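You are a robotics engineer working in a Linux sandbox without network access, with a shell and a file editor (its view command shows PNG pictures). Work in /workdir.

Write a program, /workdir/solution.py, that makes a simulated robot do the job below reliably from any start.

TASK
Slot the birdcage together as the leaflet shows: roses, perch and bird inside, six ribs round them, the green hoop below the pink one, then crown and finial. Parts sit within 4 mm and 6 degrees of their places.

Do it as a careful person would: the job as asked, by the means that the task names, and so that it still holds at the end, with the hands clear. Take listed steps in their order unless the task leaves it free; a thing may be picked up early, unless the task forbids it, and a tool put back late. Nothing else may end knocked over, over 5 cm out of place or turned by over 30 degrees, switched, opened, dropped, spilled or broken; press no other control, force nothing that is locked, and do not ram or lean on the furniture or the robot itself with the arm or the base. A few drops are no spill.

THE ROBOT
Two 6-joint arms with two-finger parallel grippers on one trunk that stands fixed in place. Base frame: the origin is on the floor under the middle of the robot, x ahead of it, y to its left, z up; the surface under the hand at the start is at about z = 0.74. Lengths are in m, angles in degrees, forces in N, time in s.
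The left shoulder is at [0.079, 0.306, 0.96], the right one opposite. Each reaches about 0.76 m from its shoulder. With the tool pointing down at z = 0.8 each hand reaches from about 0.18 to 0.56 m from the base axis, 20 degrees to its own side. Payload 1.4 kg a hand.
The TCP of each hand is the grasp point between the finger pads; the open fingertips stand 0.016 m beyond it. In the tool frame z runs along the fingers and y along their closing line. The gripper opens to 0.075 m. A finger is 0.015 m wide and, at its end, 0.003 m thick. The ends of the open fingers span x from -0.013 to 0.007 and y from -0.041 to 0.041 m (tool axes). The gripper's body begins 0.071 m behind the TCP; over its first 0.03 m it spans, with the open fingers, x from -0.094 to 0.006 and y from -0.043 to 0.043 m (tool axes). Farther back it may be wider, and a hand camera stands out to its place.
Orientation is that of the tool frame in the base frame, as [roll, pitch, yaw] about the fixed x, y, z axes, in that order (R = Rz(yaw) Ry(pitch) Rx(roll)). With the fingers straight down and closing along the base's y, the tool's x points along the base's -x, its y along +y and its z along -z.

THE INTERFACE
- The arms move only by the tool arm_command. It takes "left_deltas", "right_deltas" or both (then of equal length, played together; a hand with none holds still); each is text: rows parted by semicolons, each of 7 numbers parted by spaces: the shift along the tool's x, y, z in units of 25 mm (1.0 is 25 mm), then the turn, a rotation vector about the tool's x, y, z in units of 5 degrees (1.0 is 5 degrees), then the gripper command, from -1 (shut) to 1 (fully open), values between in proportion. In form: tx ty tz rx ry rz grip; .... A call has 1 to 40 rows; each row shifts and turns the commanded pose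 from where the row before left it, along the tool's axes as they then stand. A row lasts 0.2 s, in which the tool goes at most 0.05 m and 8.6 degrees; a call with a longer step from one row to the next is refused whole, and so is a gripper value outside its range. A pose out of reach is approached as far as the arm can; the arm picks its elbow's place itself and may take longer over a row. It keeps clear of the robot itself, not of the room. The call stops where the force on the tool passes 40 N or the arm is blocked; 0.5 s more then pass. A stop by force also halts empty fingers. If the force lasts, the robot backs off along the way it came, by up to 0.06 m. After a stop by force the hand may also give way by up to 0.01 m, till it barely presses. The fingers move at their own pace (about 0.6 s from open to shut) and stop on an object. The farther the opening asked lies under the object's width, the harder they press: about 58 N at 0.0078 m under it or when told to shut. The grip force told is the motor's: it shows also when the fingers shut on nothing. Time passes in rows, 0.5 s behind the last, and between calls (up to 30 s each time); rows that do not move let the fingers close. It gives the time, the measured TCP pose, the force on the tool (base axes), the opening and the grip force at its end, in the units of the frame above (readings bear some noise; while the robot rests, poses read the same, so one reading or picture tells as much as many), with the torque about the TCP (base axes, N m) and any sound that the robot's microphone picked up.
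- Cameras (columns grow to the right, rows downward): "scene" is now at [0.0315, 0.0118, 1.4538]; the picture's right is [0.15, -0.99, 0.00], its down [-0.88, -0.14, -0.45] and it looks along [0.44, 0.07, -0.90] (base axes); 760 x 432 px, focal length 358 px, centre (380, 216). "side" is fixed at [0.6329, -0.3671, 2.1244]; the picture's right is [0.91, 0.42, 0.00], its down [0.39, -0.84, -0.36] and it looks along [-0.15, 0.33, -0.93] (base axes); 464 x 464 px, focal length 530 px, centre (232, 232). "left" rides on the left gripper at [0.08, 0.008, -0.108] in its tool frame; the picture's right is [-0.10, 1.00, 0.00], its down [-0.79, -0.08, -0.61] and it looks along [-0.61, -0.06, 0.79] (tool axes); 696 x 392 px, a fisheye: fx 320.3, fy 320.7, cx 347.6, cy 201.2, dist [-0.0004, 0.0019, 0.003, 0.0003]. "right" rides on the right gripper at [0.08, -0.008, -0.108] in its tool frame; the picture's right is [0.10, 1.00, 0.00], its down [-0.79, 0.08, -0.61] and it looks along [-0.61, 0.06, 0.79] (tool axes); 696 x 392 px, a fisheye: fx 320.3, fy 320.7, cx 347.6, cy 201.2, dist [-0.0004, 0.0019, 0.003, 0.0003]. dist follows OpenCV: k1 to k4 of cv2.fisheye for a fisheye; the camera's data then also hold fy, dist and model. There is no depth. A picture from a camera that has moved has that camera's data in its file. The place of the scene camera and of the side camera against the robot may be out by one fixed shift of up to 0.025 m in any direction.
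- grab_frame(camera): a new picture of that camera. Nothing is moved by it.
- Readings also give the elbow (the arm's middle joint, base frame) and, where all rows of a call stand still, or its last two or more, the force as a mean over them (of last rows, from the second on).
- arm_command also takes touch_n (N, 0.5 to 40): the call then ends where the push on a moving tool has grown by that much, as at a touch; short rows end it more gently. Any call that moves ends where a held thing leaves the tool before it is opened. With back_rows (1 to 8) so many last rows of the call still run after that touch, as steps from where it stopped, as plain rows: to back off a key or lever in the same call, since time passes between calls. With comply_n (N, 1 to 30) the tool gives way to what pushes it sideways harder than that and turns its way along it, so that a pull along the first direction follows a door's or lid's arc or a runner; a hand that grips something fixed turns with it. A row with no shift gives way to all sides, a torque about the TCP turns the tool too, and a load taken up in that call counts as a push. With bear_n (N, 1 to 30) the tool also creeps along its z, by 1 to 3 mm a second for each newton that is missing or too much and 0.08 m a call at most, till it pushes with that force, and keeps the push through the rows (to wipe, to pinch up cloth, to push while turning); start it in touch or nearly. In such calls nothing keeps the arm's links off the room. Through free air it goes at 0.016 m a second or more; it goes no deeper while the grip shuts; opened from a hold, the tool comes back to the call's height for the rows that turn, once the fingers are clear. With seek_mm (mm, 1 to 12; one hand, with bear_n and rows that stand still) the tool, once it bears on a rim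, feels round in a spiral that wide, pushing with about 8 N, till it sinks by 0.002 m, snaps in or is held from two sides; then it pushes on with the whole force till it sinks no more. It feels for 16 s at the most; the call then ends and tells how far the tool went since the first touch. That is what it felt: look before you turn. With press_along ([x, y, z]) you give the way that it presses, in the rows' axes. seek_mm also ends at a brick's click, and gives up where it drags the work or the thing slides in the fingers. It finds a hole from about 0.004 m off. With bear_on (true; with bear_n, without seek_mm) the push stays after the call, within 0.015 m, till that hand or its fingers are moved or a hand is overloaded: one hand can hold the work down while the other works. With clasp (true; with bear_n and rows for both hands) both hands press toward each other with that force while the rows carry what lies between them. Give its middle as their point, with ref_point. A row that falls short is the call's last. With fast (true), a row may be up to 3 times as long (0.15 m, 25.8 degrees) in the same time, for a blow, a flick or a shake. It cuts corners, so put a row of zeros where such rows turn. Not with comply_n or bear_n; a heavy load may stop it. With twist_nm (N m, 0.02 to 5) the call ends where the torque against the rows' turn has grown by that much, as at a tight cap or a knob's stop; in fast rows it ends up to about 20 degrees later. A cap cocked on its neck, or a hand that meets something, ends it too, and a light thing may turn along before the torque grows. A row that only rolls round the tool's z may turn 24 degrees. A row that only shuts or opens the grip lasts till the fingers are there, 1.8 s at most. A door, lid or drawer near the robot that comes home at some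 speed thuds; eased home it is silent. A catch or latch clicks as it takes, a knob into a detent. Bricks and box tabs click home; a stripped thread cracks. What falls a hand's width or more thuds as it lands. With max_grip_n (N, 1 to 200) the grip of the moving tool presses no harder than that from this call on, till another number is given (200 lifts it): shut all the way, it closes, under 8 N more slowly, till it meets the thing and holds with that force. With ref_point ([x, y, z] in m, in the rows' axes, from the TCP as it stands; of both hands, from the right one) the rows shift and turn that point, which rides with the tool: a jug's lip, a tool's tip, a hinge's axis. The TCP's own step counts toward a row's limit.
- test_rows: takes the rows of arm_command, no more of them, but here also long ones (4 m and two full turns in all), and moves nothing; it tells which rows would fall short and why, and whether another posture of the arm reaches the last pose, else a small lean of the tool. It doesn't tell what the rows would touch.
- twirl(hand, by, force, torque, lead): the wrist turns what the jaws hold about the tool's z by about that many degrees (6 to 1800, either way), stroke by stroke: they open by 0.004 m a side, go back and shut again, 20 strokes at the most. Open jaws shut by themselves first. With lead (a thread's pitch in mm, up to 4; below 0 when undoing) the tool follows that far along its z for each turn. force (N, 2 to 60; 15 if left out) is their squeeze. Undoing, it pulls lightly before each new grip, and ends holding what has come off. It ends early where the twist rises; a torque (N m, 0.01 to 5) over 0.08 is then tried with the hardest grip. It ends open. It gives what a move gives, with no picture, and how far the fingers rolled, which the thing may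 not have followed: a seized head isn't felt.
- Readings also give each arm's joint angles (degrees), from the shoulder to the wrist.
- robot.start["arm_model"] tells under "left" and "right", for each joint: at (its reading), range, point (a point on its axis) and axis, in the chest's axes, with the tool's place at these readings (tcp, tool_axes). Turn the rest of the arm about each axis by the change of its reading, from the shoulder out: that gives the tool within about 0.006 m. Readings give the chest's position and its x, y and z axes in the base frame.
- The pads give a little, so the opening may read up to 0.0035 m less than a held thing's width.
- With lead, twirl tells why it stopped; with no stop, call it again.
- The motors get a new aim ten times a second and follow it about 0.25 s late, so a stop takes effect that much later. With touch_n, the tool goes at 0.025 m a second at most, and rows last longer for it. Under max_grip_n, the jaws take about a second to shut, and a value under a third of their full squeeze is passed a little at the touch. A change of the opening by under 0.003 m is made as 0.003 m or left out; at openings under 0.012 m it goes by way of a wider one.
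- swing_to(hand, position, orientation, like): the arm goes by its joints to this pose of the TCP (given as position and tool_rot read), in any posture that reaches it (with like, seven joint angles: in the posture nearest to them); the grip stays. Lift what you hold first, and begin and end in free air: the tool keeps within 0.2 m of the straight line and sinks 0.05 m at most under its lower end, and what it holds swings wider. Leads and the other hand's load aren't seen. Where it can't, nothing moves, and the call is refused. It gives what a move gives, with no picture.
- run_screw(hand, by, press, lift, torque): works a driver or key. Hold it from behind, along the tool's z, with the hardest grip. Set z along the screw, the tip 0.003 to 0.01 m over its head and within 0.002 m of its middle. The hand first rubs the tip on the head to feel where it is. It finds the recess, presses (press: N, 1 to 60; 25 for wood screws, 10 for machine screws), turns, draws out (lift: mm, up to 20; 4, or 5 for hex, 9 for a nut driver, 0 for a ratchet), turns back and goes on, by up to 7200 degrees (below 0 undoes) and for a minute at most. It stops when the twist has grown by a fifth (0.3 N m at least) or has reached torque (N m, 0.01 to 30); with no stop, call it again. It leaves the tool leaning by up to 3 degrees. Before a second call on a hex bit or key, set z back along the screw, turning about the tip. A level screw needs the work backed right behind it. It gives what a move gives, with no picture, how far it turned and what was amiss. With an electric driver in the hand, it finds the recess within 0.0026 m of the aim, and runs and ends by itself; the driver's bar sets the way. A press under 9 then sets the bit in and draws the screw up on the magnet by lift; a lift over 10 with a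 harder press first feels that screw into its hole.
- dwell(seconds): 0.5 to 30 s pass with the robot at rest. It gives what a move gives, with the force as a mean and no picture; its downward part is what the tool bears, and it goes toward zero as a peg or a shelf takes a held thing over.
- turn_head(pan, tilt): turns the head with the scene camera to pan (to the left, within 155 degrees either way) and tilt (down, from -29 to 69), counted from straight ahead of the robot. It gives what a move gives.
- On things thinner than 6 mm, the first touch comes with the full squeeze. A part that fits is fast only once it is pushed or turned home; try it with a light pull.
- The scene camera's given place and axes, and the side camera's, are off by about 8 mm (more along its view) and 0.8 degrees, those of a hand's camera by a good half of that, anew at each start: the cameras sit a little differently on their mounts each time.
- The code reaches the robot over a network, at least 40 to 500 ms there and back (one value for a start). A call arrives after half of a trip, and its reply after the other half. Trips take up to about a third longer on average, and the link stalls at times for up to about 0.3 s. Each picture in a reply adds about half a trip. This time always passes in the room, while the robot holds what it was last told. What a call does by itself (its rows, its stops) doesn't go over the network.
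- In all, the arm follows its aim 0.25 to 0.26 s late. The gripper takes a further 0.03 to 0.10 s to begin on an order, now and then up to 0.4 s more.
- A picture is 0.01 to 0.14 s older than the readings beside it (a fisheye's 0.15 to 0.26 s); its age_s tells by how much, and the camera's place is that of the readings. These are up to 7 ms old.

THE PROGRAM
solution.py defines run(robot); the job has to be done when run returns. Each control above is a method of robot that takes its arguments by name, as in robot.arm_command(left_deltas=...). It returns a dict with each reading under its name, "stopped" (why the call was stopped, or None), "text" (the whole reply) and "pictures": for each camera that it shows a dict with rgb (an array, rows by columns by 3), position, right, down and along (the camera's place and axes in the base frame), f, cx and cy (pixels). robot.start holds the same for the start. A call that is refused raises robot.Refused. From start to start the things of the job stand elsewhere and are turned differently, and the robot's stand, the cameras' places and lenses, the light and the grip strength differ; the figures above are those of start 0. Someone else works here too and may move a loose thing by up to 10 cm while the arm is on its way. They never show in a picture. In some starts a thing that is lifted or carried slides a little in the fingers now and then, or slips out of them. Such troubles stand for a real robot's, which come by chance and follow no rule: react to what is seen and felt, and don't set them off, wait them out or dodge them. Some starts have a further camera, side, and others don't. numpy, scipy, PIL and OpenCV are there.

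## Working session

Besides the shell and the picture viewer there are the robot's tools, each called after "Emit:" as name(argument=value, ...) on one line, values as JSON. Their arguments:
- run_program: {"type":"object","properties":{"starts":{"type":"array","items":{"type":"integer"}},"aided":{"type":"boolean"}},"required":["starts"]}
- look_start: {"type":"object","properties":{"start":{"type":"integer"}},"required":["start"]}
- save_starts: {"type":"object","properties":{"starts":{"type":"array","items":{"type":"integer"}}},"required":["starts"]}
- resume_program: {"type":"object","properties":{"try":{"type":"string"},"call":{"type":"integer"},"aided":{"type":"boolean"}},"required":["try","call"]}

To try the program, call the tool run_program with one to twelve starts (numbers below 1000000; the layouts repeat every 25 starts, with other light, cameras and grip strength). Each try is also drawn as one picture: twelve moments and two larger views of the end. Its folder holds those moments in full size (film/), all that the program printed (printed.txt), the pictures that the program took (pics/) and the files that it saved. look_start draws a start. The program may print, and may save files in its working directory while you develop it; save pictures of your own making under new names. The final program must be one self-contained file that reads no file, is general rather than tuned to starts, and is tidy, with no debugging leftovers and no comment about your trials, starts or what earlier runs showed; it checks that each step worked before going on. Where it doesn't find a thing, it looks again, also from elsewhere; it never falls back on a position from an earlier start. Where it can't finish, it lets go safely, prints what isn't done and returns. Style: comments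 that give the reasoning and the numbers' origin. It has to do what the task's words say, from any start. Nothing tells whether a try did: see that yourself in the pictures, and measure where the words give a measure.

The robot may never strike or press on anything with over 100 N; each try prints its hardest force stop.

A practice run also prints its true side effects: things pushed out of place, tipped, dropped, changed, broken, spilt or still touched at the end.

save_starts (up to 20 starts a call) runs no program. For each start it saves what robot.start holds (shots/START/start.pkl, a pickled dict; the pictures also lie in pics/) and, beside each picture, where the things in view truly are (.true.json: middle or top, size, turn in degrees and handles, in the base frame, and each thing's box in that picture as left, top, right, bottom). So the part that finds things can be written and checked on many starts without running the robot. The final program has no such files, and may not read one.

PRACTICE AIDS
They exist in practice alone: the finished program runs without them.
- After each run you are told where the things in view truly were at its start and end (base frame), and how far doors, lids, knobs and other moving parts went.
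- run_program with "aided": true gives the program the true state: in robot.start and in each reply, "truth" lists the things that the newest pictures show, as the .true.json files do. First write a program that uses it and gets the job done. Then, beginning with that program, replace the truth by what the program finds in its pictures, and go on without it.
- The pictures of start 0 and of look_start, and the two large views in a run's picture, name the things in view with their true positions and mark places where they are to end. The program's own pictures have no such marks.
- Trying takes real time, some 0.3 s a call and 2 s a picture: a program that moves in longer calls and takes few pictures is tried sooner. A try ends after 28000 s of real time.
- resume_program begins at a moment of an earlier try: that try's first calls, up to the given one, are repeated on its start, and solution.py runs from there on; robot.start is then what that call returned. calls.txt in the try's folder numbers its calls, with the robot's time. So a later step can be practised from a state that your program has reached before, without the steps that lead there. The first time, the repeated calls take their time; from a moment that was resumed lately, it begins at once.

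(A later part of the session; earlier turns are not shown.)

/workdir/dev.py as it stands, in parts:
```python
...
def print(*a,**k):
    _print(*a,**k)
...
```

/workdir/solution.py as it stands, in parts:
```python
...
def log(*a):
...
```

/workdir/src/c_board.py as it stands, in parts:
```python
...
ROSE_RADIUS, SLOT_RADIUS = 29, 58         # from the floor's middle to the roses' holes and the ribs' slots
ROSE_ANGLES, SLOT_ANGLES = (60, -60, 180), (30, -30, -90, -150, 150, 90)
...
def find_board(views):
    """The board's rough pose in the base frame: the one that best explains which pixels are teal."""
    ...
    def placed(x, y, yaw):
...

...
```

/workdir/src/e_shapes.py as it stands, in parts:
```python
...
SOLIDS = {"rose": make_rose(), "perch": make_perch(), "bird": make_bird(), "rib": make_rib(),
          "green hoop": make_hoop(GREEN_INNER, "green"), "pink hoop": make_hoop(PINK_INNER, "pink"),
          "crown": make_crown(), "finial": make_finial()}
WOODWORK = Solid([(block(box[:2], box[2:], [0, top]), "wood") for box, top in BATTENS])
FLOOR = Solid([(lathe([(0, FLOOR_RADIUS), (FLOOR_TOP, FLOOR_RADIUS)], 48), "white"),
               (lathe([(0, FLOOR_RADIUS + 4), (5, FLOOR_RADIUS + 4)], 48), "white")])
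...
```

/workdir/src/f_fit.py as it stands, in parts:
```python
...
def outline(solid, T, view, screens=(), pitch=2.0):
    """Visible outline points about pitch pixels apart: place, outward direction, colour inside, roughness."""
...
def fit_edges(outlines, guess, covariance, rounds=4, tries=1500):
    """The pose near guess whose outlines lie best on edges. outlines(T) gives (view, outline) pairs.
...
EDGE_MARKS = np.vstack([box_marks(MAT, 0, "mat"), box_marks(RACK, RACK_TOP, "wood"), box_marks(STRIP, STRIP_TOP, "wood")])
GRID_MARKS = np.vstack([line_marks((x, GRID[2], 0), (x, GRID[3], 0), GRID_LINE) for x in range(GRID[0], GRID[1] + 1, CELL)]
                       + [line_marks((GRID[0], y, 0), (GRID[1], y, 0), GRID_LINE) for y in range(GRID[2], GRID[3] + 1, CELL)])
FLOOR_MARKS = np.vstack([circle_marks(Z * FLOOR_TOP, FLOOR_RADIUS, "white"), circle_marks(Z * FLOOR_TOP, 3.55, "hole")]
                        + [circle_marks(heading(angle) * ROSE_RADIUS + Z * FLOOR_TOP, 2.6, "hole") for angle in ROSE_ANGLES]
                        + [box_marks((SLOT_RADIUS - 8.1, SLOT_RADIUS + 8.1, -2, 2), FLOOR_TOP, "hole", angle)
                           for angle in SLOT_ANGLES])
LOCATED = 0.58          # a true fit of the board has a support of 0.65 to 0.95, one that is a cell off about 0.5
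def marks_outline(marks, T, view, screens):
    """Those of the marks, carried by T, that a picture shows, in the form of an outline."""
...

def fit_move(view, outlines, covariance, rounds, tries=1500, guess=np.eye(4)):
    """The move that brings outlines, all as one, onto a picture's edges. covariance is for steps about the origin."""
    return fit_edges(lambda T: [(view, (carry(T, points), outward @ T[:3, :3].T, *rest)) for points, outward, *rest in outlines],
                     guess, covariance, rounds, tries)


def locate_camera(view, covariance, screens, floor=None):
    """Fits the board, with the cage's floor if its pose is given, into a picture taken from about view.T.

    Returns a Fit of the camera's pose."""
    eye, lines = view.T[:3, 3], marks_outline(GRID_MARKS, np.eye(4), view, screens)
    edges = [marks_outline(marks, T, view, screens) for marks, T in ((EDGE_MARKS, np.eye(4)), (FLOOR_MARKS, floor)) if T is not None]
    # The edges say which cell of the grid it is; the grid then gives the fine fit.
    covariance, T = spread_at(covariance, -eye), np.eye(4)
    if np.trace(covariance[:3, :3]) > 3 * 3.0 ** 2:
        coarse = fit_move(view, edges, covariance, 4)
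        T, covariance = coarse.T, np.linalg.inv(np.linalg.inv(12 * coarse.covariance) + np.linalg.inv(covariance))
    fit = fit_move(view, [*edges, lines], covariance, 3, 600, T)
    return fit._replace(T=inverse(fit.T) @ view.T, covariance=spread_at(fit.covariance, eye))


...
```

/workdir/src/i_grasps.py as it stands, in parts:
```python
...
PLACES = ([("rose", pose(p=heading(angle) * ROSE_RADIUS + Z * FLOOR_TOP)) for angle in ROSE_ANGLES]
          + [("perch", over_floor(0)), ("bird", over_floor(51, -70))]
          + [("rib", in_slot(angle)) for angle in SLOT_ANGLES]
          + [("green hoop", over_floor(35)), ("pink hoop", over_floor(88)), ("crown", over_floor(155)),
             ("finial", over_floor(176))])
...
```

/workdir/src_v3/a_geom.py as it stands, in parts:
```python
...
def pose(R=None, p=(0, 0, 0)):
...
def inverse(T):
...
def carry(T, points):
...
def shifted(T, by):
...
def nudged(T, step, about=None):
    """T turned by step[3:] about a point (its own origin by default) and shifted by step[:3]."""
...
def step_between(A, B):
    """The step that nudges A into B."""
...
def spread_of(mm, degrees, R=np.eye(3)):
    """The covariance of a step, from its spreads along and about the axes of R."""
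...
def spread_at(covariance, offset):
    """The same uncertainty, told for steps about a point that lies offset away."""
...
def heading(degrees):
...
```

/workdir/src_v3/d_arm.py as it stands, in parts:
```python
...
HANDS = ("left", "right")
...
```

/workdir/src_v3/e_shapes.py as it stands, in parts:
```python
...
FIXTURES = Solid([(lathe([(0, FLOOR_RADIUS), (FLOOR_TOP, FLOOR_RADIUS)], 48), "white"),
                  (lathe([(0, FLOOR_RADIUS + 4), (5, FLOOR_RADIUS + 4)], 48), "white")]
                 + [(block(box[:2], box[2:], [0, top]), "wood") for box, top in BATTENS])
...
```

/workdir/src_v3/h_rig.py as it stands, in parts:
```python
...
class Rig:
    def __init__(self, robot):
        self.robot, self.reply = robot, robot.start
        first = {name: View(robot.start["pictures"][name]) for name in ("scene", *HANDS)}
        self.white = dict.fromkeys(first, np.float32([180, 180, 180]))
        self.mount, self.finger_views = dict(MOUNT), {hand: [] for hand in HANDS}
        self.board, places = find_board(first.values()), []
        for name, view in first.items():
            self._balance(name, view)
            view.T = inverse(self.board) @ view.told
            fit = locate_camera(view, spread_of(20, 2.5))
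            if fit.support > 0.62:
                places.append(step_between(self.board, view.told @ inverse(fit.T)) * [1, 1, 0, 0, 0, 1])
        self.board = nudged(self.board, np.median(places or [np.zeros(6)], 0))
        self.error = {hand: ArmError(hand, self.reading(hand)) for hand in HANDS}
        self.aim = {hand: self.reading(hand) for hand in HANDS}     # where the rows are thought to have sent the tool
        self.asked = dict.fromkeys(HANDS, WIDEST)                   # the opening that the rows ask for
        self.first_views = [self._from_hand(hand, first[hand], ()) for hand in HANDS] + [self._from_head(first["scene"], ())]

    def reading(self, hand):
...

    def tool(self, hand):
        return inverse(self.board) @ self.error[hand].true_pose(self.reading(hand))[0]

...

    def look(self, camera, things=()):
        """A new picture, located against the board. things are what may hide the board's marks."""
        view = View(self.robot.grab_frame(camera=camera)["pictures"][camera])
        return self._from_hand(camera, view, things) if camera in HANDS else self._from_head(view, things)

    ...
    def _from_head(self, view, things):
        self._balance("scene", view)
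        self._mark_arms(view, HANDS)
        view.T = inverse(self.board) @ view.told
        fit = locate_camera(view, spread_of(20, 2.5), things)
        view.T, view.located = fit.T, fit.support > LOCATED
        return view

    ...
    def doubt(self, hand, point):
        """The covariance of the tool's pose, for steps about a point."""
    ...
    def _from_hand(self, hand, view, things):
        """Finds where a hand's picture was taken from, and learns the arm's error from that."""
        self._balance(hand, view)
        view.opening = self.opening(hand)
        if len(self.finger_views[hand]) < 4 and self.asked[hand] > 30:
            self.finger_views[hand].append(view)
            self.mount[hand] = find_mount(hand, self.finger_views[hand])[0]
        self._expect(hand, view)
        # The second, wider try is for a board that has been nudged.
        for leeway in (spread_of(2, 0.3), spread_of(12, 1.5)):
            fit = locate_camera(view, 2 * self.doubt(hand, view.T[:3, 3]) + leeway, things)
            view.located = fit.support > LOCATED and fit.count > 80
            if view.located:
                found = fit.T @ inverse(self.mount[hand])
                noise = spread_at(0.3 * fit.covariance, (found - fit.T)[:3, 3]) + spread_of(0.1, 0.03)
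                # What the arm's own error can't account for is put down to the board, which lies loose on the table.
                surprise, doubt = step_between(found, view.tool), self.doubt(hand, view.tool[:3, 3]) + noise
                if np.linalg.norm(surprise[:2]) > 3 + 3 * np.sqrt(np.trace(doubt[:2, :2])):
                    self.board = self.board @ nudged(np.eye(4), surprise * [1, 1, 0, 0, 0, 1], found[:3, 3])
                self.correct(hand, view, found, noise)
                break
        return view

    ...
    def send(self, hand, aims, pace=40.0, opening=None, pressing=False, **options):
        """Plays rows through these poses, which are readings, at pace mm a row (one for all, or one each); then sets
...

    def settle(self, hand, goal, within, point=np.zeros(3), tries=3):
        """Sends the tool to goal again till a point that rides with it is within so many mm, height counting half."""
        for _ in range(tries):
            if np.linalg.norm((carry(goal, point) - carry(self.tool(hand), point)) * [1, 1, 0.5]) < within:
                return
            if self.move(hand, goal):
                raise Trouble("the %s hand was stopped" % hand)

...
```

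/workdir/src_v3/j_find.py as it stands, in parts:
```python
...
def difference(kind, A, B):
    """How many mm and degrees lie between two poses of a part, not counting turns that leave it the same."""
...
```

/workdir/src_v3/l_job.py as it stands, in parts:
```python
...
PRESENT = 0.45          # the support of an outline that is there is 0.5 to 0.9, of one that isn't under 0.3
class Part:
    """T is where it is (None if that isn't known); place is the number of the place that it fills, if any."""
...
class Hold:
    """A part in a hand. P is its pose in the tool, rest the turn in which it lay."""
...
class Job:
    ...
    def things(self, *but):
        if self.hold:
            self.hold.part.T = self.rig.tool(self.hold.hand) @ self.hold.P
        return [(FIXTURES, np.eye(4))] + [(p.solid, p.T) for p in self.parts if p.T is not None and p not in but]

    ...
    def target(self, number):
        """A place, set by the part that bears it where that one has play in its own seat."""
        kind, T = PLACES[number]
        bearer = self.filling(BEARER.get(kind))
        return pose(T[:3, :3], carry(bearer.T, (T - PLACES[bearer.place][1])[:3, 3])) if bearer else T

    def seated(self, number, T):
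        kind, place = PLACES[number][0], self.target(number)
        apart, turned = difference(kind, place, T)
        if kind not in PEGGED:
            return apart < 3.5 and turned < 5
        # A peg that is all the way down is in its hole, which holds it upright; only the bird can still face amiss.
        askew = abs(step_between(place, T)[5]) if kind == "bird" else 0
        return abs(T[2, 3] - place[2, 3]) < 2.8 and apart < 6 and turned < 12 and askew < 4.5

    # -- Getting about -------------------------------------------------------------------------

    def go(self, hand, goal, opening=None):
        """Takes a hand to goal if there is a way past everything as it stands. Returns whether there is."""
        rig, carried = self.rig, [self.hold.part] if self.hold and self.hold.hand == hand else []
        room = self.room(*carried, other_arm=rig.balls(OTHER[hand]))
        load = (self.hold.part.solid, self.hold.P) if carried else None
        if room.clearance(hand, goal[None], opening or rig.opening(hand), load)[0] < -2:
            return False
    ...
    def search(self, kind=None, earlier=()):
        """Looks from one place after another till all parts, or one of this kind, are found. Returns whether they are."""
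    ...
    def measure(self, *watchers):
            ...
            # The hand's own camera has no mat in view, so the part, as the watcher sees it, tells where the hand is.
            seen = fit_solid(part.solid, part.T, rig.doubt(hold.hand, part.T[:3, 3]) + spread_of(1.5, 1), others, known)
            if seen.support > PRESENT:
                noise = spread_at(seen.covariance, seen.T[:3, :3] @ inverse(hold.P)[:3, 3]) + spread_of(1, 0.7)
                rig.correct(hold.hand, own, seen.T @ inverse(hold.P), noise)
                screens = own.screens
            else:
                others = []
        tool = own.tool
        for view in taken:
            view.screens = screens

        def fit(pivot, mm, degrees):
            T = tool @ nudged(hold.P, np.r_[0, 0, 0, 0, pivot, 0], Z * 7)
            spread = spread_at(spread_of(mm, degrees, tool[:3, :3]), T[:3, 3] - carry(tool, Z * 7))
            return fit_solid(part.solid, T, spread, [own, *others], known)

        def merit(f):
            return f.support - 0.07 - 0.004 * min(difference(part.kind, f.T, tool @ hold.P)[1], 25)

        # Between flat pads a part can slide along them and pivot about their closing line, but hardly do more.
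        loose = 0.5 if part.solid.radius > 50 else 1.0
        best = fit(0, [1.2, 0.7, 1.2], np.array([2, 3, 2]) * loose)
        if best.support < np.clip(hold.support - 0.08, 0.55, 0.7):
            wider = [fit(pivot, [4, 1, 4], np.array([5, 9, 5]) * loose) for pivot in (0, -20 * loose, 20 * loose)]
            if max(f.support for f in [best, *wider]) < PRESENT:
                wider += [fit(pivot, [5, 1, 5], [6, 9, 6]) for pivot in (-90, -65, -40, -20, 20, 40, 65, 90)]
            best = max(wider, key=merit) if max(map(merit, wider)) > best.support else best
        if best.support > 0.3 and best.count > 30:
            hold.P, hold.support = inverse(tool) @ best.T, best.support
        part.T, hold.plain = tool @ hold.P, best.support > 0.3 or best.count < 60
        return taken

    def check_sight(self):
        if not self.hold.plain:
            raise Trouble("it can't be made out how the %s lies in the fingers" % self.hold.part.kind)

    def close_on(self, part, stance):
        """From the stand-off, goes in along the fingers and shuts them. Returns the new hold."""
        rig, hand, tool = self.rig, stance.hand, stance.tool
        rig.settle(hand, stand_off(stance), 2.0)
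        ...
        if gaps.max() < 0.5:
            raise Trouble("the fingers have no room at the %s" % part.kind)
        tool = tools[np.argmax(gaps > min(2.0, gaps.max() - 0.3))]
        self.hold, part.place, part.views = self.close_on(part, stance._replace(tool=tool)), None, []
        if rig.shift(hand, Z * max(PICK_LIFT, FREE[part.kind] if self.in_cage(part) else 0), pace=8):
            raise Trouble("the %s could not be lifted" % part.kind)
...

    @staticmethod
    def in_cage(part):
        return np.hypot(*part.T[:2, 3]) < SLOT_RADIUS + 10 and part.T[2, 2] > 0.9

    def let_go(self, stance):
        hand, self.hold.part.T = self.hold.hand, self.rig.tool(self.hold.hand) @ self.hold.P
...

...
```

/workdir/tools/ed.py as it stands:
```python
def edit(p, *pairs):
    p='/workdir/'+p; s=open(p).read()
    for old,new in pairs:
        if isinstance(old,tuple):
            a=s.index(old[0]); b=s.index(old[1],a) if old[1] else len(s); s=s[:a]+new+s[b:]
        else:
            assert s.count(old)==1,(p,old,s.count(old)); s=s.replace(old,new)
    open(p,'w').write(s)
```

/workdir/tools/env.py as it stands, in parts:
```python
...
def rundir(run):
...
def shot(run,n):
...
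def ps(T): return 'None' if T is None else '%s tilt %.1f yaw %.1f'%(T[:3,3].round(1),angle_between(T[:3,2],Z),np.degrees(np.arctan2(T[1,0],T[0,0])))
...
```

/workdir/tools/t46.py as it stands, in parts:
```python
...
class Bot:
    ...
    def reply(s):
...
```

```bash
cd /workdir && cat > /tmp/e2.py <<'EOF'
exec(open('/workdir/tools/ed.py').read())
edit('src/f_fit.py',(('def fit_move(view','def locate_camera'),'''def fit_move(outlines, guess, covariance, rounds, tries=1500):
    """The move that brings (view, outline) pairs, all as one, onto edges. covariance is for steps about the origin."""
    return fit_edges(lambda T: [(view, (carry(T, points), outward @ T[:3, :3].T, *rest))
                                for view, (points, outward, *rest) in outlines], guess, covariance, rounds, tries)


'''),
(('    eye, lines = view.T[:3, 3], marks_outline','    return fit._replace('),'''    lines, *edges = [(view, marks_outline(marks, T, view, screens))
                     for marks, T in ((GRID_MARKS, np.eye(4)), (EDGE_MARKS, np.eye(4)), (FLOOR_MARKS, floor)) if T is not None]
    # The edges say which cell of the grid it is; the grid then gives the fine fit.
    eye, T = view.T[:3, 3], np.eye(4)
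    covariance = spread_at(covariance, -eye)
    if np.trace(covariance[:3, :3]) > 3 * 3.0 ** 2:
        coarse = fit_move(edges, T, covariance, 4)
        T, covariance = coarse.T, np.linalg.inv(np.linalg.inv(12 * coarse.covariance) + np.linalg.inv(covariance))
    fit = fit_move([*edges, lines], T, covariance, 3, 600)
'''))
edit('src/h_rig.py',
('''        self.board, places = find_board(first.values()), []
''','''        self.board, places = find_board(first.values()), []         # in the base frame
        self.floor = np.eye(4)                                      # the cage's floor, in the board's frame
'''),
('fit = locate_camera(view, spread_of(20, 2.5))','fit = locate_camera(view, spread_of(20, 2.5), self.fixtures(), self.floor)'),
('''        self.first_views = [self._from_hand(hand, first[hand], ()) for hand in HANDS] + [self._from_head(first["scene"], ())]
''','''        self.first_views = [self._from_hand(hand, first[hand], self.fixtures()) for hand in HANDS]
        self.first_views.append(self._from_head(first["scene"], self.fixtures()))

    def fixtures(self):
        return [(WOODWORK, np.eye(4)), (FLOOR, self.floor)]
'''),
('def look(self, camera, things=()):','def look(self, camera, things):'),
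('fit = locate_camera(view, spread_of(20, 2.5), things)','fit = locate_camera(view, spread_of(20, 2.5), things, self.floor)'),
('''        # The second, wider try is for a board that has been nudged.
        for leeway in (spread_of(2, 0.3), spread_of(12, 1.5)):
            fit = locate_camera(view, 2 * self.doubt(hand, view.T[:3, 3]) + leeway, things)
''','''        # The second try is for a cage that has been nudged, the third for the whole board.
        for leeway, floor in ((spread_of(2, 0.3), self.floor), (spread_of(2, 0.3), None), (spread_of(12, 1.5), self.floor)):
            fit = locate_camera(view, 2 * self.doubt(hand, view.T[:3, 3]) + leeway, things, floor)
'''),
('''    def settle(self''','''    def withdraw(self, hand, by):
        """A move from where the tool is rather than from its aim, so that it leaves off pressing and drags nothing."""
        return self.send(hand, [shifted(self.reading(hand), self.board[:3, :3] @ by)], pace=5)

    def settle(self'''),
('''    def tool(self, hand):''','''    def force(self, hand):
        return np.linalg.norm(self.reply[hand + "_wrist_force"])

    def tool(self, hand):'''))
edit('src/l_job.py',
('return [(FIXTURES, np.eye(4))] + [(p.solid','return self.rig.fixtures() + [(p.solid'),
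('''        return pose(T[:3, :3], carry(bearer.T, (T - PLACES[bearer.place][1])[:3, 3])) if bearer else T
''','''        place = self.rig.floor @ T
        return pose(place[:3, :3], carry(bearer.T, (T - PLACES[bearer.place][1])[:3, 3])) if bearer else place
'''),
('''    # -- Getting about''','''    def placed(self):
        return sorted((part for part in self.parts if part.place is not None), key=lambda part: part.place)

    def in_cage(self, part):
        return np.hypot(*(part.T - self.rig.floor)[:2, 3]) < SLOT_RADIUS + 10 and part.T[2, 2] > 0.9

    def follow_cage(self, views):
        """The floor lies loose, and a few newtons slide it. Moves it, with all that is in, to where close views show it."""
        rig, things = self.rig, self.things()
        views = [view for view in views if view.located and np.linalg.norm((view.T - rig.floor)[:3, 3]) < 450]
        outlines = [(view, marks_outline(FLOOR_MARKS, rig.floor, view, things)) for view in views]
        # The parts have play in their seats, so it takes a good sight of the floor itself to tell a small move.
        least = 1.5 if sum(len(marks[0]) for _, marks in outlines) > 120 else 4.0
        for view, (solid, T) in itertools.product(views, [(FLOOR, rig.floor), *((p.solid, p.T) for p in self.placed())]):
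            *shape, rough = outline(solid, T, view, view.screens + [thing for thing in things if thing[1] is not T], 6.0)
            outlines.append((view, (*shape, rough + 1.0)))
        for mm, degrees in ((2.5, 1.5), (12, 6)):
            spread = spread_at(spread_of([mm, mm, 0.01], [0.01, 0.01, degrees]), -rig.floor[:3, 3])
            fit = fit_move(outlines, np.eye(4), spread, 5, 500)
            if fit.support > LOCATED and fit.count > 100:
                move = nudged(np.eye(4), step_between(np.eye(4), fit.T) * [1, 1, 0, 0, 0, 1])
                slots = carry(rig.floor, heading(SLOT_ANGLES) * SLOT_RADIUS)
                if np.linalg.norm(carry(move, slots) - slots, axis=1).max() > least:
                    rig.floor = move @ rig.floor
                    for part in self.placed():
                        part.T = move @ part.T
                return

    # -- Getting about'''),
('''    @staticmethod
    def in_cage(part):
        return np.hypot(*part.T[:2, 3]) < SLOT_RADIUS + 10 and part.T[2, 2] > 0.9

''',''))
EOF
python /tmp/e2.py
cat > tools/t55.py <<'EOF'
# follow_cage over the measure pairs of a run
exec(open('/workdir/tools/env.py').read())
run_=sys.argv[1]; N=len(glob.glob(rundir(run_)+'/shot*.pkl')); a,b=(int(x) for x in (sys.argv[2:4] or (1,N))); keep='k' in sys.argv
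_fm=fit_move; seen=[]
def fit_move(o,*a):
    f=_fm(o,*a); seen.append('%.2f/%d %s'%(f.support,f.count,step_between(np.eye(4),f.T)[[0,1,5]].round(1))); seen.append('m%d'%sum(len(x[0]) for _,x in o[:2])); return f
floor=np.eye(4); n=a
while n<min(b,N):
    v,w=shot(run_,n),shot(run_,n+1); n+=1
    if v.hand==w.hand or 'scene' in (v.hand,w.hand) or w.d['call']!=v.d['call']+1: continue
    n+=1; J=Job.__new__(Job); J.rig=Rig.__new__(Rig); J.rig.floor=floor; J.hold=None; J.parts=[]
    for k,T,pl in w.parts: p=Part(k); p.T=floor@T if pl is not None else T; p.place=pl; J.parts.append(p)
    seen.clear(); t=time.time(); J.follow_cage([v,w])
    print(n-2,len(J.placed()),*seen,'%.2fs'%(time.time()-t),'MOVED '+ps(J.rig.floor) if J.rig.floor is not floor else '')
    if keep: floor=J.rig.floor
EOF
export OMP_NUM_THREADS=1 OPENBLAS_NUM_THREADS=1; (python tools/t55.py 16s44 > /tmp/a.txt & python tools/t55.py 16s28 140 230 k > /tmp/b.txt; wait); cat /tmp/a.txt; echo; cat /tmp/b.txt
```

```text
1 0 0.00/0 [0. 0. 0.] m0 0.00/0 [0. 0. 0.] m0 0.00s 
6 0 0.82/622 [-0. -0.  0.] m447 0.20s 
8 0 0.73/575 [-0.  -0.2 -0. ] m390 0.22s 
10 0 0.73/468 [ 0.2 -0.2  0.3] m278 0.20s 
12 0 0.70/502 [ 0.2 -0.  -0.1] m332 0.20s 
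16 1 0.90/703 [ 0.1 -0.  -0.1] m495 0.24s 
18 1 0.89/755 [ 0.1 -0.  -0.1] m540 0.26s 
20 1 0.87/675 [ 0.1 -0.1 -0.1] m455 0.25s 
22 1 0.88/658 [ 0.2  0.  -0.1] m464 0.24s 
26 2 0.89/668 [ 0.   0.2 -0. ] m454 0.26s 
28 2 0.88/668 [0.  0.2 0. ] m445 0.29s 
30 2 0.85/656 [-0.1  0.3 -0.1] m409 0.24s 
32 2 0.88/637 [ 0.1  0.3 -0. ] m396 0.23s 
36 3 0.86/599 [ 0.1  0.2 -0. ] m348 0.26s 
38 3 0.83/711 [-0.  -0.2 -0. ] m438 0.30s 
40 3 0.79/654 [-0.1 -0.1 -0. ] m369 0.35s 
42 3 0.86/604 [-0.  -0.1 -0.1] m359 0.31s 
49 4 0.95/124 [ 0.2  0.2 -0. ] m93 0.18s 
51 4 0.95/163 [ 0.2  0.2 -0.1] m112 0.16s 
53 4 0.95/687 [ 0.1  0.1 -0. ] m413 0.29s 
55 4 0.94/696 [ 0.1  0.1 -0. ] m420 0.26s 
57 4 0.94/697 [ 0.1  0.2 -0. ] m423 0.29s 
59 4 0.91/653 [ 0.1  0.1 -0. ] m405 0.36s 
65 5 0.96/106 [0.2 0.1 0.1] m64 0.19s 
67 5 0.94/119 [0.1 0.1 0. ] m73 0.21s 
69 5 0.90/307 [ 0.   0.2 -0.1] m157 0.28s 
71 5 0.91/304 [-0.  -0.1 -0.1] m156 0.29s 
73 5 0.91/351 [ 0.  0. -0.] m158 0.33s 
75 5 0.92/346 [ 0.  0. -0.] m161 0.33s 
79 6 0.90/418 [ 0.1  0.1 -0. ] m209 0.35s 
81 6 0.92/432 [ 0.2  0.1 -0. ] m229 0.37s 
83 6 0.83/652 [0.  0.2 0.1] m199 0.49s 
85 6 0.82/654 [-0.1  0.1  0. ] m191 0.50s 
87 6 0.83/674 [ 0.2  0.1 -0. ] m197 0.52s 
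89 6 0.83/663 [0.1 0.1 0. ] m210 0.35s 
93 7 0.83/855 [ 0.1  0.  -0. ] m325 0.43s 
95 7 0.81/778 [0.1 0.1 0. ] m270 0.37s 
97 7 0.79/761 [ 0.  -0.  -0.1] m264 0.36s 
99 7 0.80/739 [ 0.1 -0.1 -0.1] m250 0.46s 
103 8 0.79/875 [ 0.2  0.1 -0. ] m292 0.43s 
105 8 0.78/802 [0.3 0.1 0.1] m237 0.50s 
107 8 0.78/806 [ 0.3  0.2 -0. ] m242 0.45s 
109 8 0.75/789 [ 0.4  0.1 -0. ] m230 0.58s 
111 8 0.75/779 [ 0.4  0.1 -0. ] m221 0.52s 
115 9 0.78/1025 [-0.   0.  -0.1] m290 0.50s 
117 9 0.77/974 [-0.1  0.  -0.1] m245 0.53s 
119 9 0.73/933 [-0.1 -0.1 -0. ] m225 0.62s 
121 9 0.74/920 [-0.1 -0.1 -0. ] m212 0.62s 
125 10 0.71/1078 [-0.1  0.1 -0.1] m242 0.69s 
127 10 0.69/1045 [ 0.1  0.3 -0. ] m220 0.65s 
129 10 0.69/976 [-0.  0. -0.] m189 0.66s 
131 10 0.69/951 [ 0.   0.1 -0.1] m178 0.79s 
135 11 0.74/759 [ 0.3  0.3 -0.1] m61 0.72s 
137 11 0.75/858 [ 0.2  0.  -0. ] m144 0.57s 
139 11 0.74/838 [ 0.3  0.2 -0. ] m140 0.63s 
141 11 0.73/809 [ 0.1 -0.  -0. ] m144 0.74s 
143 11 0.72/709 [0.4 0.2 0. ] m126 0.74s 
145 11 0.71/706 [ 0.5 -0.   0.1] m127 0.57s 
147 11 0.71/778 [ 0.4  0.  -0.1] m118 0.78s 
151 12 0.78/875 [ 0.3  0.1 -0.2] m76 0.80s 
153 12 0.79/882 [ 0.3  0.  -0.2] m128 0.70s 
155 12 0.79/889 [ 0.4 -0.  -0.1] m125 0.64s 
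157 12 0.80/865 [ 0.3 -0.1 -0.2] m125 0.81s 
159 12 0.79/830 [ 0.4 -0.  -0.2] m116 0.74s 
161 12 0.77/833 [ 0.3  0.  -0.2] m100 0.64s 
165 13 0.80/651 [ 0.3  0.3 -0.1] m17 0.58s 
167 13 0.81/668 [-0.2  0.2 -0.2] m16 0.57s 
169 13 0.78/619 [-0.1 -0.  -0. ] m0 0.65s 
171 13 0.81/654 [ 0.1  0.2 -0.1] m15 0.75s 
173 13 0.83/657 [ 0.3  0.9 -0.2] m10 0.66s 
175 13 0.83/656 [-0.1  0.3 -0.4] m12 0.67s 
177 13 0.84/582 [ 0.   0.4 -0.4] m11 0.59s 
181 14 0.74/314 [ 0.1  0.6 -0.4] m0 0.45s 
183 14 0.78/385 [ 0.   1.  -0.4] m0 0.56s 
185 14 0.73/426 [ 2.  -0.2 -0.3] m0 0.60s 
187 14 0.75/443 [0.1 1.  0.1] m0 0.54s 
189 14 0.74/432 [-0.5  1.3  0.2] m0 0.61s 
191 14 0.79/411 [ 0.6  0.6 -0.1] m0 0.62s 

140 7 0.82/754 [0.1 0.2 0. ] m252 0.41s 
144 8 0.84/946 [0.  0.1 0. ] m331 0.52s 
146 8 0.81/879 [ 0.3 -0.1 -0.1] m278 0.47s 
148 8 0.74/917 [0.3 0.1 0. ] m298 0.46s 
150 8 0.77/870 [-1.9 -1.1  0.1] m274 0.43s MOVED [-1.9 -1.1  0. ] tilt 0.0 yaw 0.1
152 8 0.77/912 [ 0.2 -0.1 -0.1] m302 0.44s 
154 8 0.72/908 [2.2 1.7 1. ] m292 0.59s MOVED [0.4 0.6 0. ] tilt 0.0 yaw 1.1
156 8 0.34/916 [-3.3 -2.2 -0.9] m318 0.46/916 [-12.6  13.3  -0. ] m318 1.03s 
158 8 0.82/504 [-12.4  13.2   0. ] m235 0.34s MOVED [-12.   13.8   0. ] tilt 0.0 yaw 1.2
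160 8 0.86/503 [-0.1  0.1 -0. ] m230 0.35s 
162 8 0.87/507 [-0.   0.1 -0. ] m234 0.35s 
164 8 0.23/901 [-6.7 -4.5  1.8] m297 0.76/901 [  0.4 -19.5  -0.2] m297 1.04s MOVED [-11.6  -5.7   0. ] tilt 0.0 yaw 0.9
167 8 0.00/0 [0. 0. 0.] m0 0.00/0 [0. 0. 0.] m0 0.08s 
169 8 0.00/0 [0. 0. 0.] m0 0.00/0 [0. 0. 0.] m0 0.08s 
171 8 0.90/204 [-0.4  0.3  0.3] m60 0.34s 
173 8 0.89/203 [-0.1  0.2  0.3] m54 0.34s 
175 8 0.83/745 [-0.5  0.   0.1] m168 0.48s 
177 8 0.83/735 [-0.5  0.1  0.1] m165 0.50s 
179 8 0.79/711 [-0.5  0.   0. ] m163 0.48s 
181 8 0.83/747 [-0.5  0.   0.2] m185 0.46s 
183 8 0.83/752 [-0.5  0.3  0.1] m190 0.51s 
185 8 0.82/750 [-0.6 -0.   0.1] m186 0.49s 
187 8 0.82/751 [-0.5 -0.   0.1] m181 0.48s 
189 8 0.83/746 [-0.5 -0.1  0.2] m189 0.57s 
191 8 0.82/716 [-0.4 -0.   0.2] m180 0.50s 
193 8 0.83/741 [-0.5  0.   0.2] m191 0.60s 
195 8 0.81/747 [-0.4 -0.1  0.2] m181 0.46s 
197 8 0.82/770 [-0.5  0.   0.2] m196 0.45s 
199 8 0.82/758 [-0.5 -0.   0.3] m195 0.44s 
201 8 0.81/732 [-0.3 -0.3  0.2] m179 0.55s 
203 8 0.82/726 [-0.5  0.1  0.2] m181 0.60s 
205 8 0.82/704 [-0.5 -0.1  0.1] m178 0.52s 
208 8 0.82/726 [-0.4 -0.1  0.3] m194 0.54s 
210 8 0.82/715 [-0.4 -0.1  0.2] m173 0.60s 
212 8 0.79/718 [-0.3 -0.3  0.2] m180 0.69s 
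214 8 0.82/681 [-0.5 -0.1  0.2] m188 0.70s 
216 8 0.82/664 [-0.3 -0.3  0.4] m193 0.69s 
218 8 0.83/646 [-0.2 -0.3  0.2] m185 0.61s 
220 8 0.83/648 [-0.4 -0.2  0.3] m179 0.64s 
222 8 0.85/644 [-0.5 -0.1  0.3] m177 0.61s 
224 8 0.81/663 [-0.4 -0.3  0.2] m184 0.62s 
226 8 0.83/667 [-0.4 -0.3  0.2] m191 0.64s 
228 8 0.82/725 [-0.3 -0.4  0.2] m208 0.64s 
```

```bash
cd /workdir && cat > /tmp/e3.py <<'EOF'
exec(open('/workdir/tools/ed.py').read())
edit('src/l_job.py',
('least = 1.5 if','least = 1.2 if'),
('''        for mm, degrees in ((2.5, 1.5), (12, 6)):
            spread = spread_at(spread_of([mm''','''        for mm, degrees, enough in ((2.5, 1.5, LOCATED), (12, 6, PRESENT)):
            spread = spread_at(spread_of([mm'''),
('if fit.support > LOCATED and fit.count > 100:\n                move','if fit.support > enough and fit.count > 100:\n                move'),
(('        tool = own.tool\n        for view in taken:','    def check_sight'),'''        for view in taken:
            view.screens = screens
        self.fit_held(own.tool, [own, *others])
        return taken

    def fit_held(self, tool, views):
        """Between flat pads a part can slide along them and pivot about their closing line, but hardly do more."""
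        hold, part, known = self.hold, self.hold.part, self.things(self.hold.part)

        def fit(pivot, mm, degrees):
            T = tool @ nudged(hold.P, np.r_[0, 0, 0, 0, pivot, 0], Z * 7)
            spread = spread_at(spread_of(mm, degrees, tool[:3, :3]), T[:3, 3] - carry(tool, Z * 7))
            found = fit_solid(part.solid, T, spread, views, known)
            # A view along the pads can't see a pivot, so it must not outvote one that does.
            return found._replace(support=(found.support + found.weakest) / 2)

        def merit(f):
            return f.support - 0.07 - 0.004 * min(difference(part.kind, f.T, tool @ hold.P)[1], 25)

        loose = 0.5 if part.solid.radius > 50 else 1.0
        best = fit(0, [1.2, 0.7, 1.2], np.array([2, 3, 2]) * loose)
        if best.support < np.clip(hold.support - 0.08, 0.55, 0.7):
            wider = [fit(pivot, [4, 1, 4], np.array([5, 9, 5]) * loose) for pivot in (0, -20 * loose, 20 * loose)]
            if max(f.support for f in [best, *wider]) < PRESENT:
                wider += [fit(pivot, [5, 1, 5], [6, 9, 6]) for pivot in (-90, -65, -40, -20, 20, 40, 65, 90)]
            best = max(wider, key=merit) if max(map(merit, wider)) > best.support else best
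        if best.support > 0.3 and best.count > 30:
            hold.P, hold.support = inverse(tool) @ best.T, best.support
        part.T, hold.plain = tool @ hold.P, best.support > 0.3 or best.count < 60

'''))
EOF
python /tmp/e3.py
cat > tools/t56.py <<'EOF'
# replays the in-hand fits of a run; prints those that differ from what the run found
exec(open('/workdir/tools/env.py').read())
import re
_fs=fit_solid; seen=[]
def fit_solid(*a,**k):
    f=_fs(*a,**k); seen.append(f); return f
for run_ in sys.argv[1:]:
  lines=open(rundir(run_)+'/log.txt').read().split('\n'); shots=[]; sup=1.; tot=0; wide=0; W=[]
  for l in lines:
    m=re.search(r'shot (\d+) (\w)',l)
    if m: shots.append(int(m[1]))
    elif '=measure' in l:
        old=float(re.search(r'sup ([\d.]+)',l)[1]); dP=np.array(re.search(r'dP \[(.*?)\]',l)[1].split(),float)
        vs=[shot(run_,n) for n in shots[-2:]]; shots=[]
        if not vs or not vs[-1].d['hold']: continue
        hand,i,P=vs[-1].d['hold']; own=[v for v in vs if v.hand==hand][-1]; vs=[v for v in vs if v.n>=own.n]
        if not own.located and len(vs)>1: continue
        w=vs[-1]; own.screens=w.screens
        J=Job.__new__(Job); J.rig=Rig.__new__(Rig); J.rig.floor=w.d.get('floor',np.eye(4)); J.rig.tool=lambda h:own.tool; J.parts=[]
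        for k,T,pl in w.parts: p=Part(k); p.T=T; p.place=pl; J.parts.append(p)
        h=J.hold=Hold.__new__(Hold); h.hand,h.part,h.P,h.support=hand,J.parts[i],P,sup if i==globals().get('last') else 1.; last=i; seen.clear()
        J.fit_held(own.tool,[v for v in vs if v.located or v is own]); sup=h.support; tot+=1; wide+=len(seen)>1
        d=step_between(nudged(P,dP),h.P); W.append((h.part.kind,len(vs),seen[0].support,seen[0].weakest))
        if np.linalg.norm(d[:3])>1 or np.linalg.norm(d[3:5])>1.5 or not h.plain or seen[0].weakest<.4: print(run_,own.n,h.part.kind,len(vs),'old %.2f'%old,dP.round(1),'| new %.2f'%h.support,step_between(P,h.P).round(1),'narrow %.2f/%.2f'%(seen[0].support,seen[0].weakest),len(seen),'' if h.plain else 'NOT PLAIN',flush=True)
  print(run_,'measures',tot,'wide',wide,{k:np.round(np.percentile([x[3] for x in W if x[0]==k and x[1]==2] or [0],[0,50]),2).tolist() for k in SOLIDS})
EOF
export OMP_NUM_THREADS=1 OPENBLAS_NUM_THREADS=1; (python tools/t56.py 16s44 15s39 16s30 > /tmp/a.txt 2>&1 & timeout 500 python tools/t56.py 16s28 16s25 > /tmp/b.txt 2>&1; wait); cat /tmp/a.txt; echo; cut -c1-200 /tmp/b.txt | head -70
```

```text
16s44 measures 76 wide 10 {'rose': [0.64, 0.73], 'perch': [0.75, 0.81], 'bird': [0.62, 0.67], 'rib': [0.53, 0.68], 'green hoop': [0.85, 0.9], 'pink hoop': [0.69, 0.72], 'crown': [0.65, 0.7], 'finial': [0.41, 0.44]}
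15s39 49 bird 1 old 0.71 [-0.4 -2.1  9.2  7.2 -9.2 -3.8] | new 0.64 [ 0.4 -1.7  7.1  5.2 -6.8 -3.4] narrow 0.64/0.64 4 
15s39 50 bird 2 old 0.58 [ 1.2  0.1 -1.7 -0.   2.6  0.8] | new 0.40 [ 1.2  0.1 -1.7 -0.   2.6  0.8] narrow 0.58/0.23 12 
15s39 198 finial 2 old 0.50 [-0.2  0.  -0.1 -0.1 -1.5 -0.2] | new 0.40 [-0.2  0.  -0.1 -0.1 -1.5 -0.2] narrow 0.50/0.30 12 
15s39 measures 81 wide 19 {'rose': [0.67, 0.77], 'perch': [0.65, 0.7], 'bird': [0.23, 0.6], 'rib': [0.51, 0.66], 'green hoop': [0.81, 0.84], 'pink hoop': [0.86, 0.9], 'crown': [0.95, 0.97], 'finial': [0.3, 0.45]}
16s30 measures 24 wide 5 {'rose': [0.61, 0.81], 'perch': [0.89, 0.9], 'bird': [0.78, 0.79], 'rib': [0.0, 0.0], 'green hoop': [0.0, 0.0], 'pink hoop': [0.0, 0.0], 'crown': [0.0, 0.0], 'finial': [0.0, 0.0]}

16s28 148 rib 2 old 0.60 [ 1.8  0.3 -3.2  0.1  0.9  0.6] | new 0.63 [ 6.2  0.  -8.6 -0.2 12.  -0. ] narrow 0.60/0.20 4 
16s28 150 rib 2 old 0.62 [ 1.1 -0.   0.2 -0.1 -0.3  0. ] | new 0.64 [ 1.  -0.2 -5.1 -0.1 10.6 -0.5] narrow 0.62/0.32 4 
16s28 152 rib 2 old 0.63 [-0.1 -0.1  0.   0.1 -0.1 -0.3] | new 0.68 [-0.8 -0.2 -5.4 -0.  11.1 -0.5] narrow 0.63/0.41 4 
16s28 154 rib 2 old 0.66 [ 0.6  0.2 -0.4 -0.2  0.3  0. ] | new 0.63 [-0.1  0.  -6.  -0.4 12.3 -0. ] narrow 0.66/0.35 4 
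16s28 156 rib 2 old 0.57 [-0.2 -0.2  0.4  0.2  0.1 -0.4] | new 0.53 [-1.7 -0.1  1.2  0.7  8.2 -0.3] narrow 0.57/0.25 4 
16s28 measures 138 wide 20 {'rose': [0.72, 0.78], 'perch': [0.62, 0.66], 'bird': [0.66, 0.73], 'rib': [0.2, 0.6], 'green hoop': [0.0, 0.0], 'pink hoop': [0.0, 0.0], 'crown': [0.0, 0.0], 'finial': [0.0
16s25 179 crown 2 old 0.59 [-0.2 -0.3 -0.9 -2.7  3.7 -0.4] | new 0.47 [-0.2 -0.3 -0.9 -2.7  3.7 -0.4] narrow 0.59/0.34 4 
16s25 183 crown 2 old 0.48 [ 0.6 -0.4  1.7  0.5  4.9 -0.5] | new 0.41 [ 0.6 -0.4  1.7  0.5  4.9 -0.5] narrow 0.48/0.34 12 
16s25 185 crown 2 old 0.44 [-0.2 -0.3 -0.2  0.2 -0.5 -0.5] | new 0.37 [-0.2 -0.3 -0.2  0.2 -0.5 -0.5] narrow 0.44/0.30 12 
16s25 240 crown 2 old 0.57 [-0.3  0.9 -6.6 -2.   7.5  2.1] | new 0.55 [-0.3  0.9 -6.6 -2.   7.5  2.1] narrow 0.33/0.29 4 
16s25 247 crown 2 old 0.58 [-1.9 -0.2 -1.2  3.  -5.5 -2.5] | new 0.46 [-1.9 -0.2 -1.2  3.  -5.5 -2.5] narrow 0.58/0.35 4 
16s25 253 crown 2 old 0.74 [ -7.   -0.4   1.4   3.3 -13.2  -2. ] | new 0.74 [ -7.   -0.4   1.4   3.3 -13.2  -2. ] narrow 0.32/0.32 4 
16s25 256 crown 2 old 0.62 [-0.9  0.1  1.1 -1.1 -1.6  0.4] | new 0.50 [-0.9  0.1  1.1 -1.1 -1.6  0.4] narrow 0.62/0.39 4 
16s25 measures 116 wide 24 {'rose': [0.66, 0.69], 'perch': [0.8, 0.88], 'bird': [0.51, 0.58], 'rib': [0.47, 0.67], 'green hoop': [0.83, 0.87], 'pink hoop': [0.74, 0.81], 'crown': [0.29, 0.54], 'finial
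```

```bash
cd /workdir && grep -n "insert" runs/016_start25/log.txt | tail -4; awk '/FILL 13/{f=1} f' runs/016_start25/log.txt | sed -n '35,85p' | cut -c1-170; cat tools/t52.py
```

```text
608: 3139   insert r w15 @[-89, 0, 5] 30/1/r-5 open 33 c1.4
671: 3447   insert l w55 @[2, 2, 7] 42/-30/r-7 open 73 c1.5
744: 3986   insert l w55 @[-1, 2, 5] 38/-85/r-6 open 73 c1.6
867: 5181   insert l w55 @[-2, 0, -2] 44/26/r-7 open 73 c2.8
 3472      #444 shot 183 l [ 0.1  0.5  0.6 -0.1 -0.   0.1] 
 3475      #445 shot 184 r [-0.1 -0.4  0.7  0.1 -0.1  0.1] 
 3476    =measure sup 0.48 dP [ 0.6 -0.4  1.7  0.5  4.9 -0.5] tip [-0.4 -1.1] h 21.5 lean [1.7 5. ]
 3487      #446 arm l 4 {'touch_n': 15.0} F [-0.  0.  5.] w 53.6/57N 
 3494      #447 arm l 1  F [-3.  2.  5.] w 53.6/57N 
 3502      #448 arm l 1  F [-4.  2.  7.] w 53.6/57N 
 3505      #449 shot 185 l [ 0.8 -0.1  2.  -0.3 -0.3  0.1] 
 3509      #450 shot 186 r [ 0.1 -0.3 -0.1 -0.   0.  -0. ] 
 3512    =measure sup 0.44 dP [-0.2 -0.3 -0.2  0.2 -0.5 -0.5] tip [ 4.5 -2.5] h 19.3 lean [-1.4 -1.6]
 3545      #451 arm l 2 {'touch_n': 15.0} F [-4.  2. 10.] w 53.6/57N 
 3553      #452 arm l 1  F [-4.  1. 14.] w 53.6/57N 
 3562      #453 arm l 1  F [-5.  2. 14.] w 53.6/57N 
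 3565      #454 shot 187 l [ 1.2  0.   1.8 -0.2 -0.3  0.1] 
 3570      #455 shot 188 r [ 0.1 -0.1  0.1 -0.  -0.  -0. ] 
 3571    =measure sup 0.49 dP [-1.4  0.5  0.6 -0.1 -6.2  0.8] tip [ 5.8 -2.7] h 17.7 lean [-3.1 -7. ]
 3597      #456 arm l 6 {'touch_n': 15.0} F [-4.  3. 18.] w 53.6/56N 
 3607      #457 arm l 1  F [-3.  1. 18.] w 53.6/57N 
 3616      #458 arm l 1  F [-3.  2. 18.] w 53.6/57N 
 3619      #459 shot 189 l [ 2.2 -0.3  3.3 -0.3 -0.6  0.1] 
 3624      #460 shot 190 r [ 0.  0.  0. -0. -0. -0.] 
 3624    =measure sup 0.60 dP [ 3.4  1.5 -1.   0.3  2.3 -1.7] tip [2.6 0.4] h 15.7 lean [-0.9  2. ]
 3638      #461 arm l 2 {'touch_n': 15.0} F [-2.  1. 18.] w 53.6/57N 
 3644      #462 arm l 1  F [-1.  2. 18.] w 53.6/56N 
 3650      #463 arm l 1  F [ 0.  2. 18.] w 53.6/57N 
 3653      #464 shot 191 l [ 2.6  1.4  1.4  0.1 -0.5  0.5] 
 3658      #465 shot 192 r [-0.  0.  0. -0. -0. -0.] 
 3659    =measure sup 0.57 dP [ 0.3 -0.1 -0.4  0.4  0.1 -0.2] tip [3.8 1.7] h 15.5 lean [-0.2 -0.7]
 3672      #466 arm l 2 {'touch_n': 15.0} F [ 1.  3. 21.] w 53.6/57N 
 3680      #467 arm l 1  F [ 2.  4. 19.] w 53.6/56N 
 3689      #468 arm l 1  F [ 2.  3. 20.] w 53.6/56N 
 3692      #469 shot 193 l [ 0.8 -0.2  1.4 -0.2 -0.2  0.1] 
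 3697      #470 shot 194 r [ 0. -0. -0. -0. -0. -0.] 
 3698    =measure sup 0.59 dP [ 0.5  0.2 -0.7 -0.   0.4 -0.2] tip [2.1 1.4] h 15.4 lean [ 0.1 -0.4]
 3709      #471 arm l 1 {'touch_n': 15.0} F [ 2.  5. 20.] w 53.6/57N 
 3717      #472 arm l 1  F [ 3.  4. 20.] w 53.6/56N 
 3725      #473 arm l 1  F [ 3.  5. 21.] w 53.6/57N 
 3728      #474 shot 195 l [ 0.7 -0.5  1.8 -0.2 -0.2 -0. ] 
 3732      #475 shot 196 r [ 0.  0. -0.  0. -0. -0.] 
 3732    =measure sup 0.56 dP [ 0.5  0.4 -0.7  0.   0.3 -0.4] tip [1.3 0.8] h 15.0 lean [-0.4 -0.4]
 3771      #476 arm l 15  F [-1.  4. 26.] w 53.6/57N 
 3818      #477 arm l 21  F [ 2.  4. 24.] w 53.6/57N 
 3821      #478 shot 197 l [ 1.2 -0.8  3.2 -0.3 -0.4 -0. ] 
 3825      #479 shot 198 r [-0.1  0.1  0.   0.   0.   0. ] 
 3825    =measure sup 0.63 dP [-2.7 -0.2 -1.1 -0.4 -7.2  0.1] tip [ 7.2 -4.9] h 16.4 lean [-4.9 -8.4]
 3850      #480 arm l 8 {'touch_n': 15.0} F [-3.  5. 29.] w 53.6/57N 
 3858      #481 arm l 1  F [-0.  4. 31.] w 53.6/56N 
 3866      #482 arm l 1  F [-1.  4. 30.] w 53.6/57N 
 3869      #483 shot 199 l [ 1.6  1.3  3.4 -0.2 -0.5  0.3] 
 3874      #484 shot 200 r [-0.   0.1  0.   0.   0.   0. ] 
 3874    =measure sup 0.62 dP [-0.6 -0.2  0.7 -0.4 -0.5  0.6] tip [ 3.9 -0.7] h 16.1 lean [-0.1 -1.7]
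 3886      #485 arm l 1 {'touch_n': 15.0} F [ 0.  4. 33.] w 53.6/57N 
# pushes: per insert, the pressing calls with command, reading change (along fingers, across, z), and the next measure
exec(open('/workdir/tools/env.py').read())
import re
for run_ in sys.argv[1:]:
    C=calls(run_); L=open(rundir(run_)+'/log.txt').read().split('\n'); kind=None; ins=None; prev=''; out=None; lastread={}
    last=None; reads={}
    for n,(name,k,r) in enumerate(C,1):
        if name=='arm_command': reads[n]=(last,k,r); last=r
    for l in L:
        if 'FILL' in l: kind=l.split('FILL')[1].split('t=')[0]
        if '  insert' in l: ins=re.search(r'@\S+ \S+ (\S+)\] (\S+)',l).groups()
        if re.search('  (pick|hand_over|set_down|audit)',l): ins=None
        m=re.search(r'#(\d+) arm (\w) (\d+) ',l)
        if m and ins:
            n=int(m.group(1)); a,k,r=reads[n]; h='left' if 'left_deltas' in k else 'right'
            A,B=read_pose(a,h),read_pose(r,h); rows=np.array([x.split() for x in k[h+'_deltas'].split(';')],float); T=A.copy()
            for x in rows: T=T@pose(turn(x[3:6]*5),x[:3]*25)
            c=step_between(A,T); d=step_between(A,B); f=unit(A[:3,2]*[1,1,0]+1e-6); g=np.cross(Z,f)
            if np.abs(c[3:]).max()<.02 and np.abs(c[:2]).max()<2.5 and 'max_grip' not in l and (out or (c[2]<-3 and len(rows)>7)):
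                if not out: out='%s %-13s z%-4s %-12s %s'%(run_,kind,ins[0],ins[1],prev)
                out+=' | %.0f: %+.1f %+.1f %+.1f'%(c[2],d[:3]@f,d[:3]@g,d[2])
        m=re.search(r'sup (\S+) dP \[(.*?)\] tip \[(.*?)\] h (\S+)',l)
        if m:
            t=np.array(m.group(3).split(),float); s='(%+.1f %+.1f h%s)'%(*t,m.group(4))
            if out: print(out,'->',s,'dP %.1f'%np.linalg.norm(np.array(m.group(2).split(),float)[3:])); out=None
            prev=s
```

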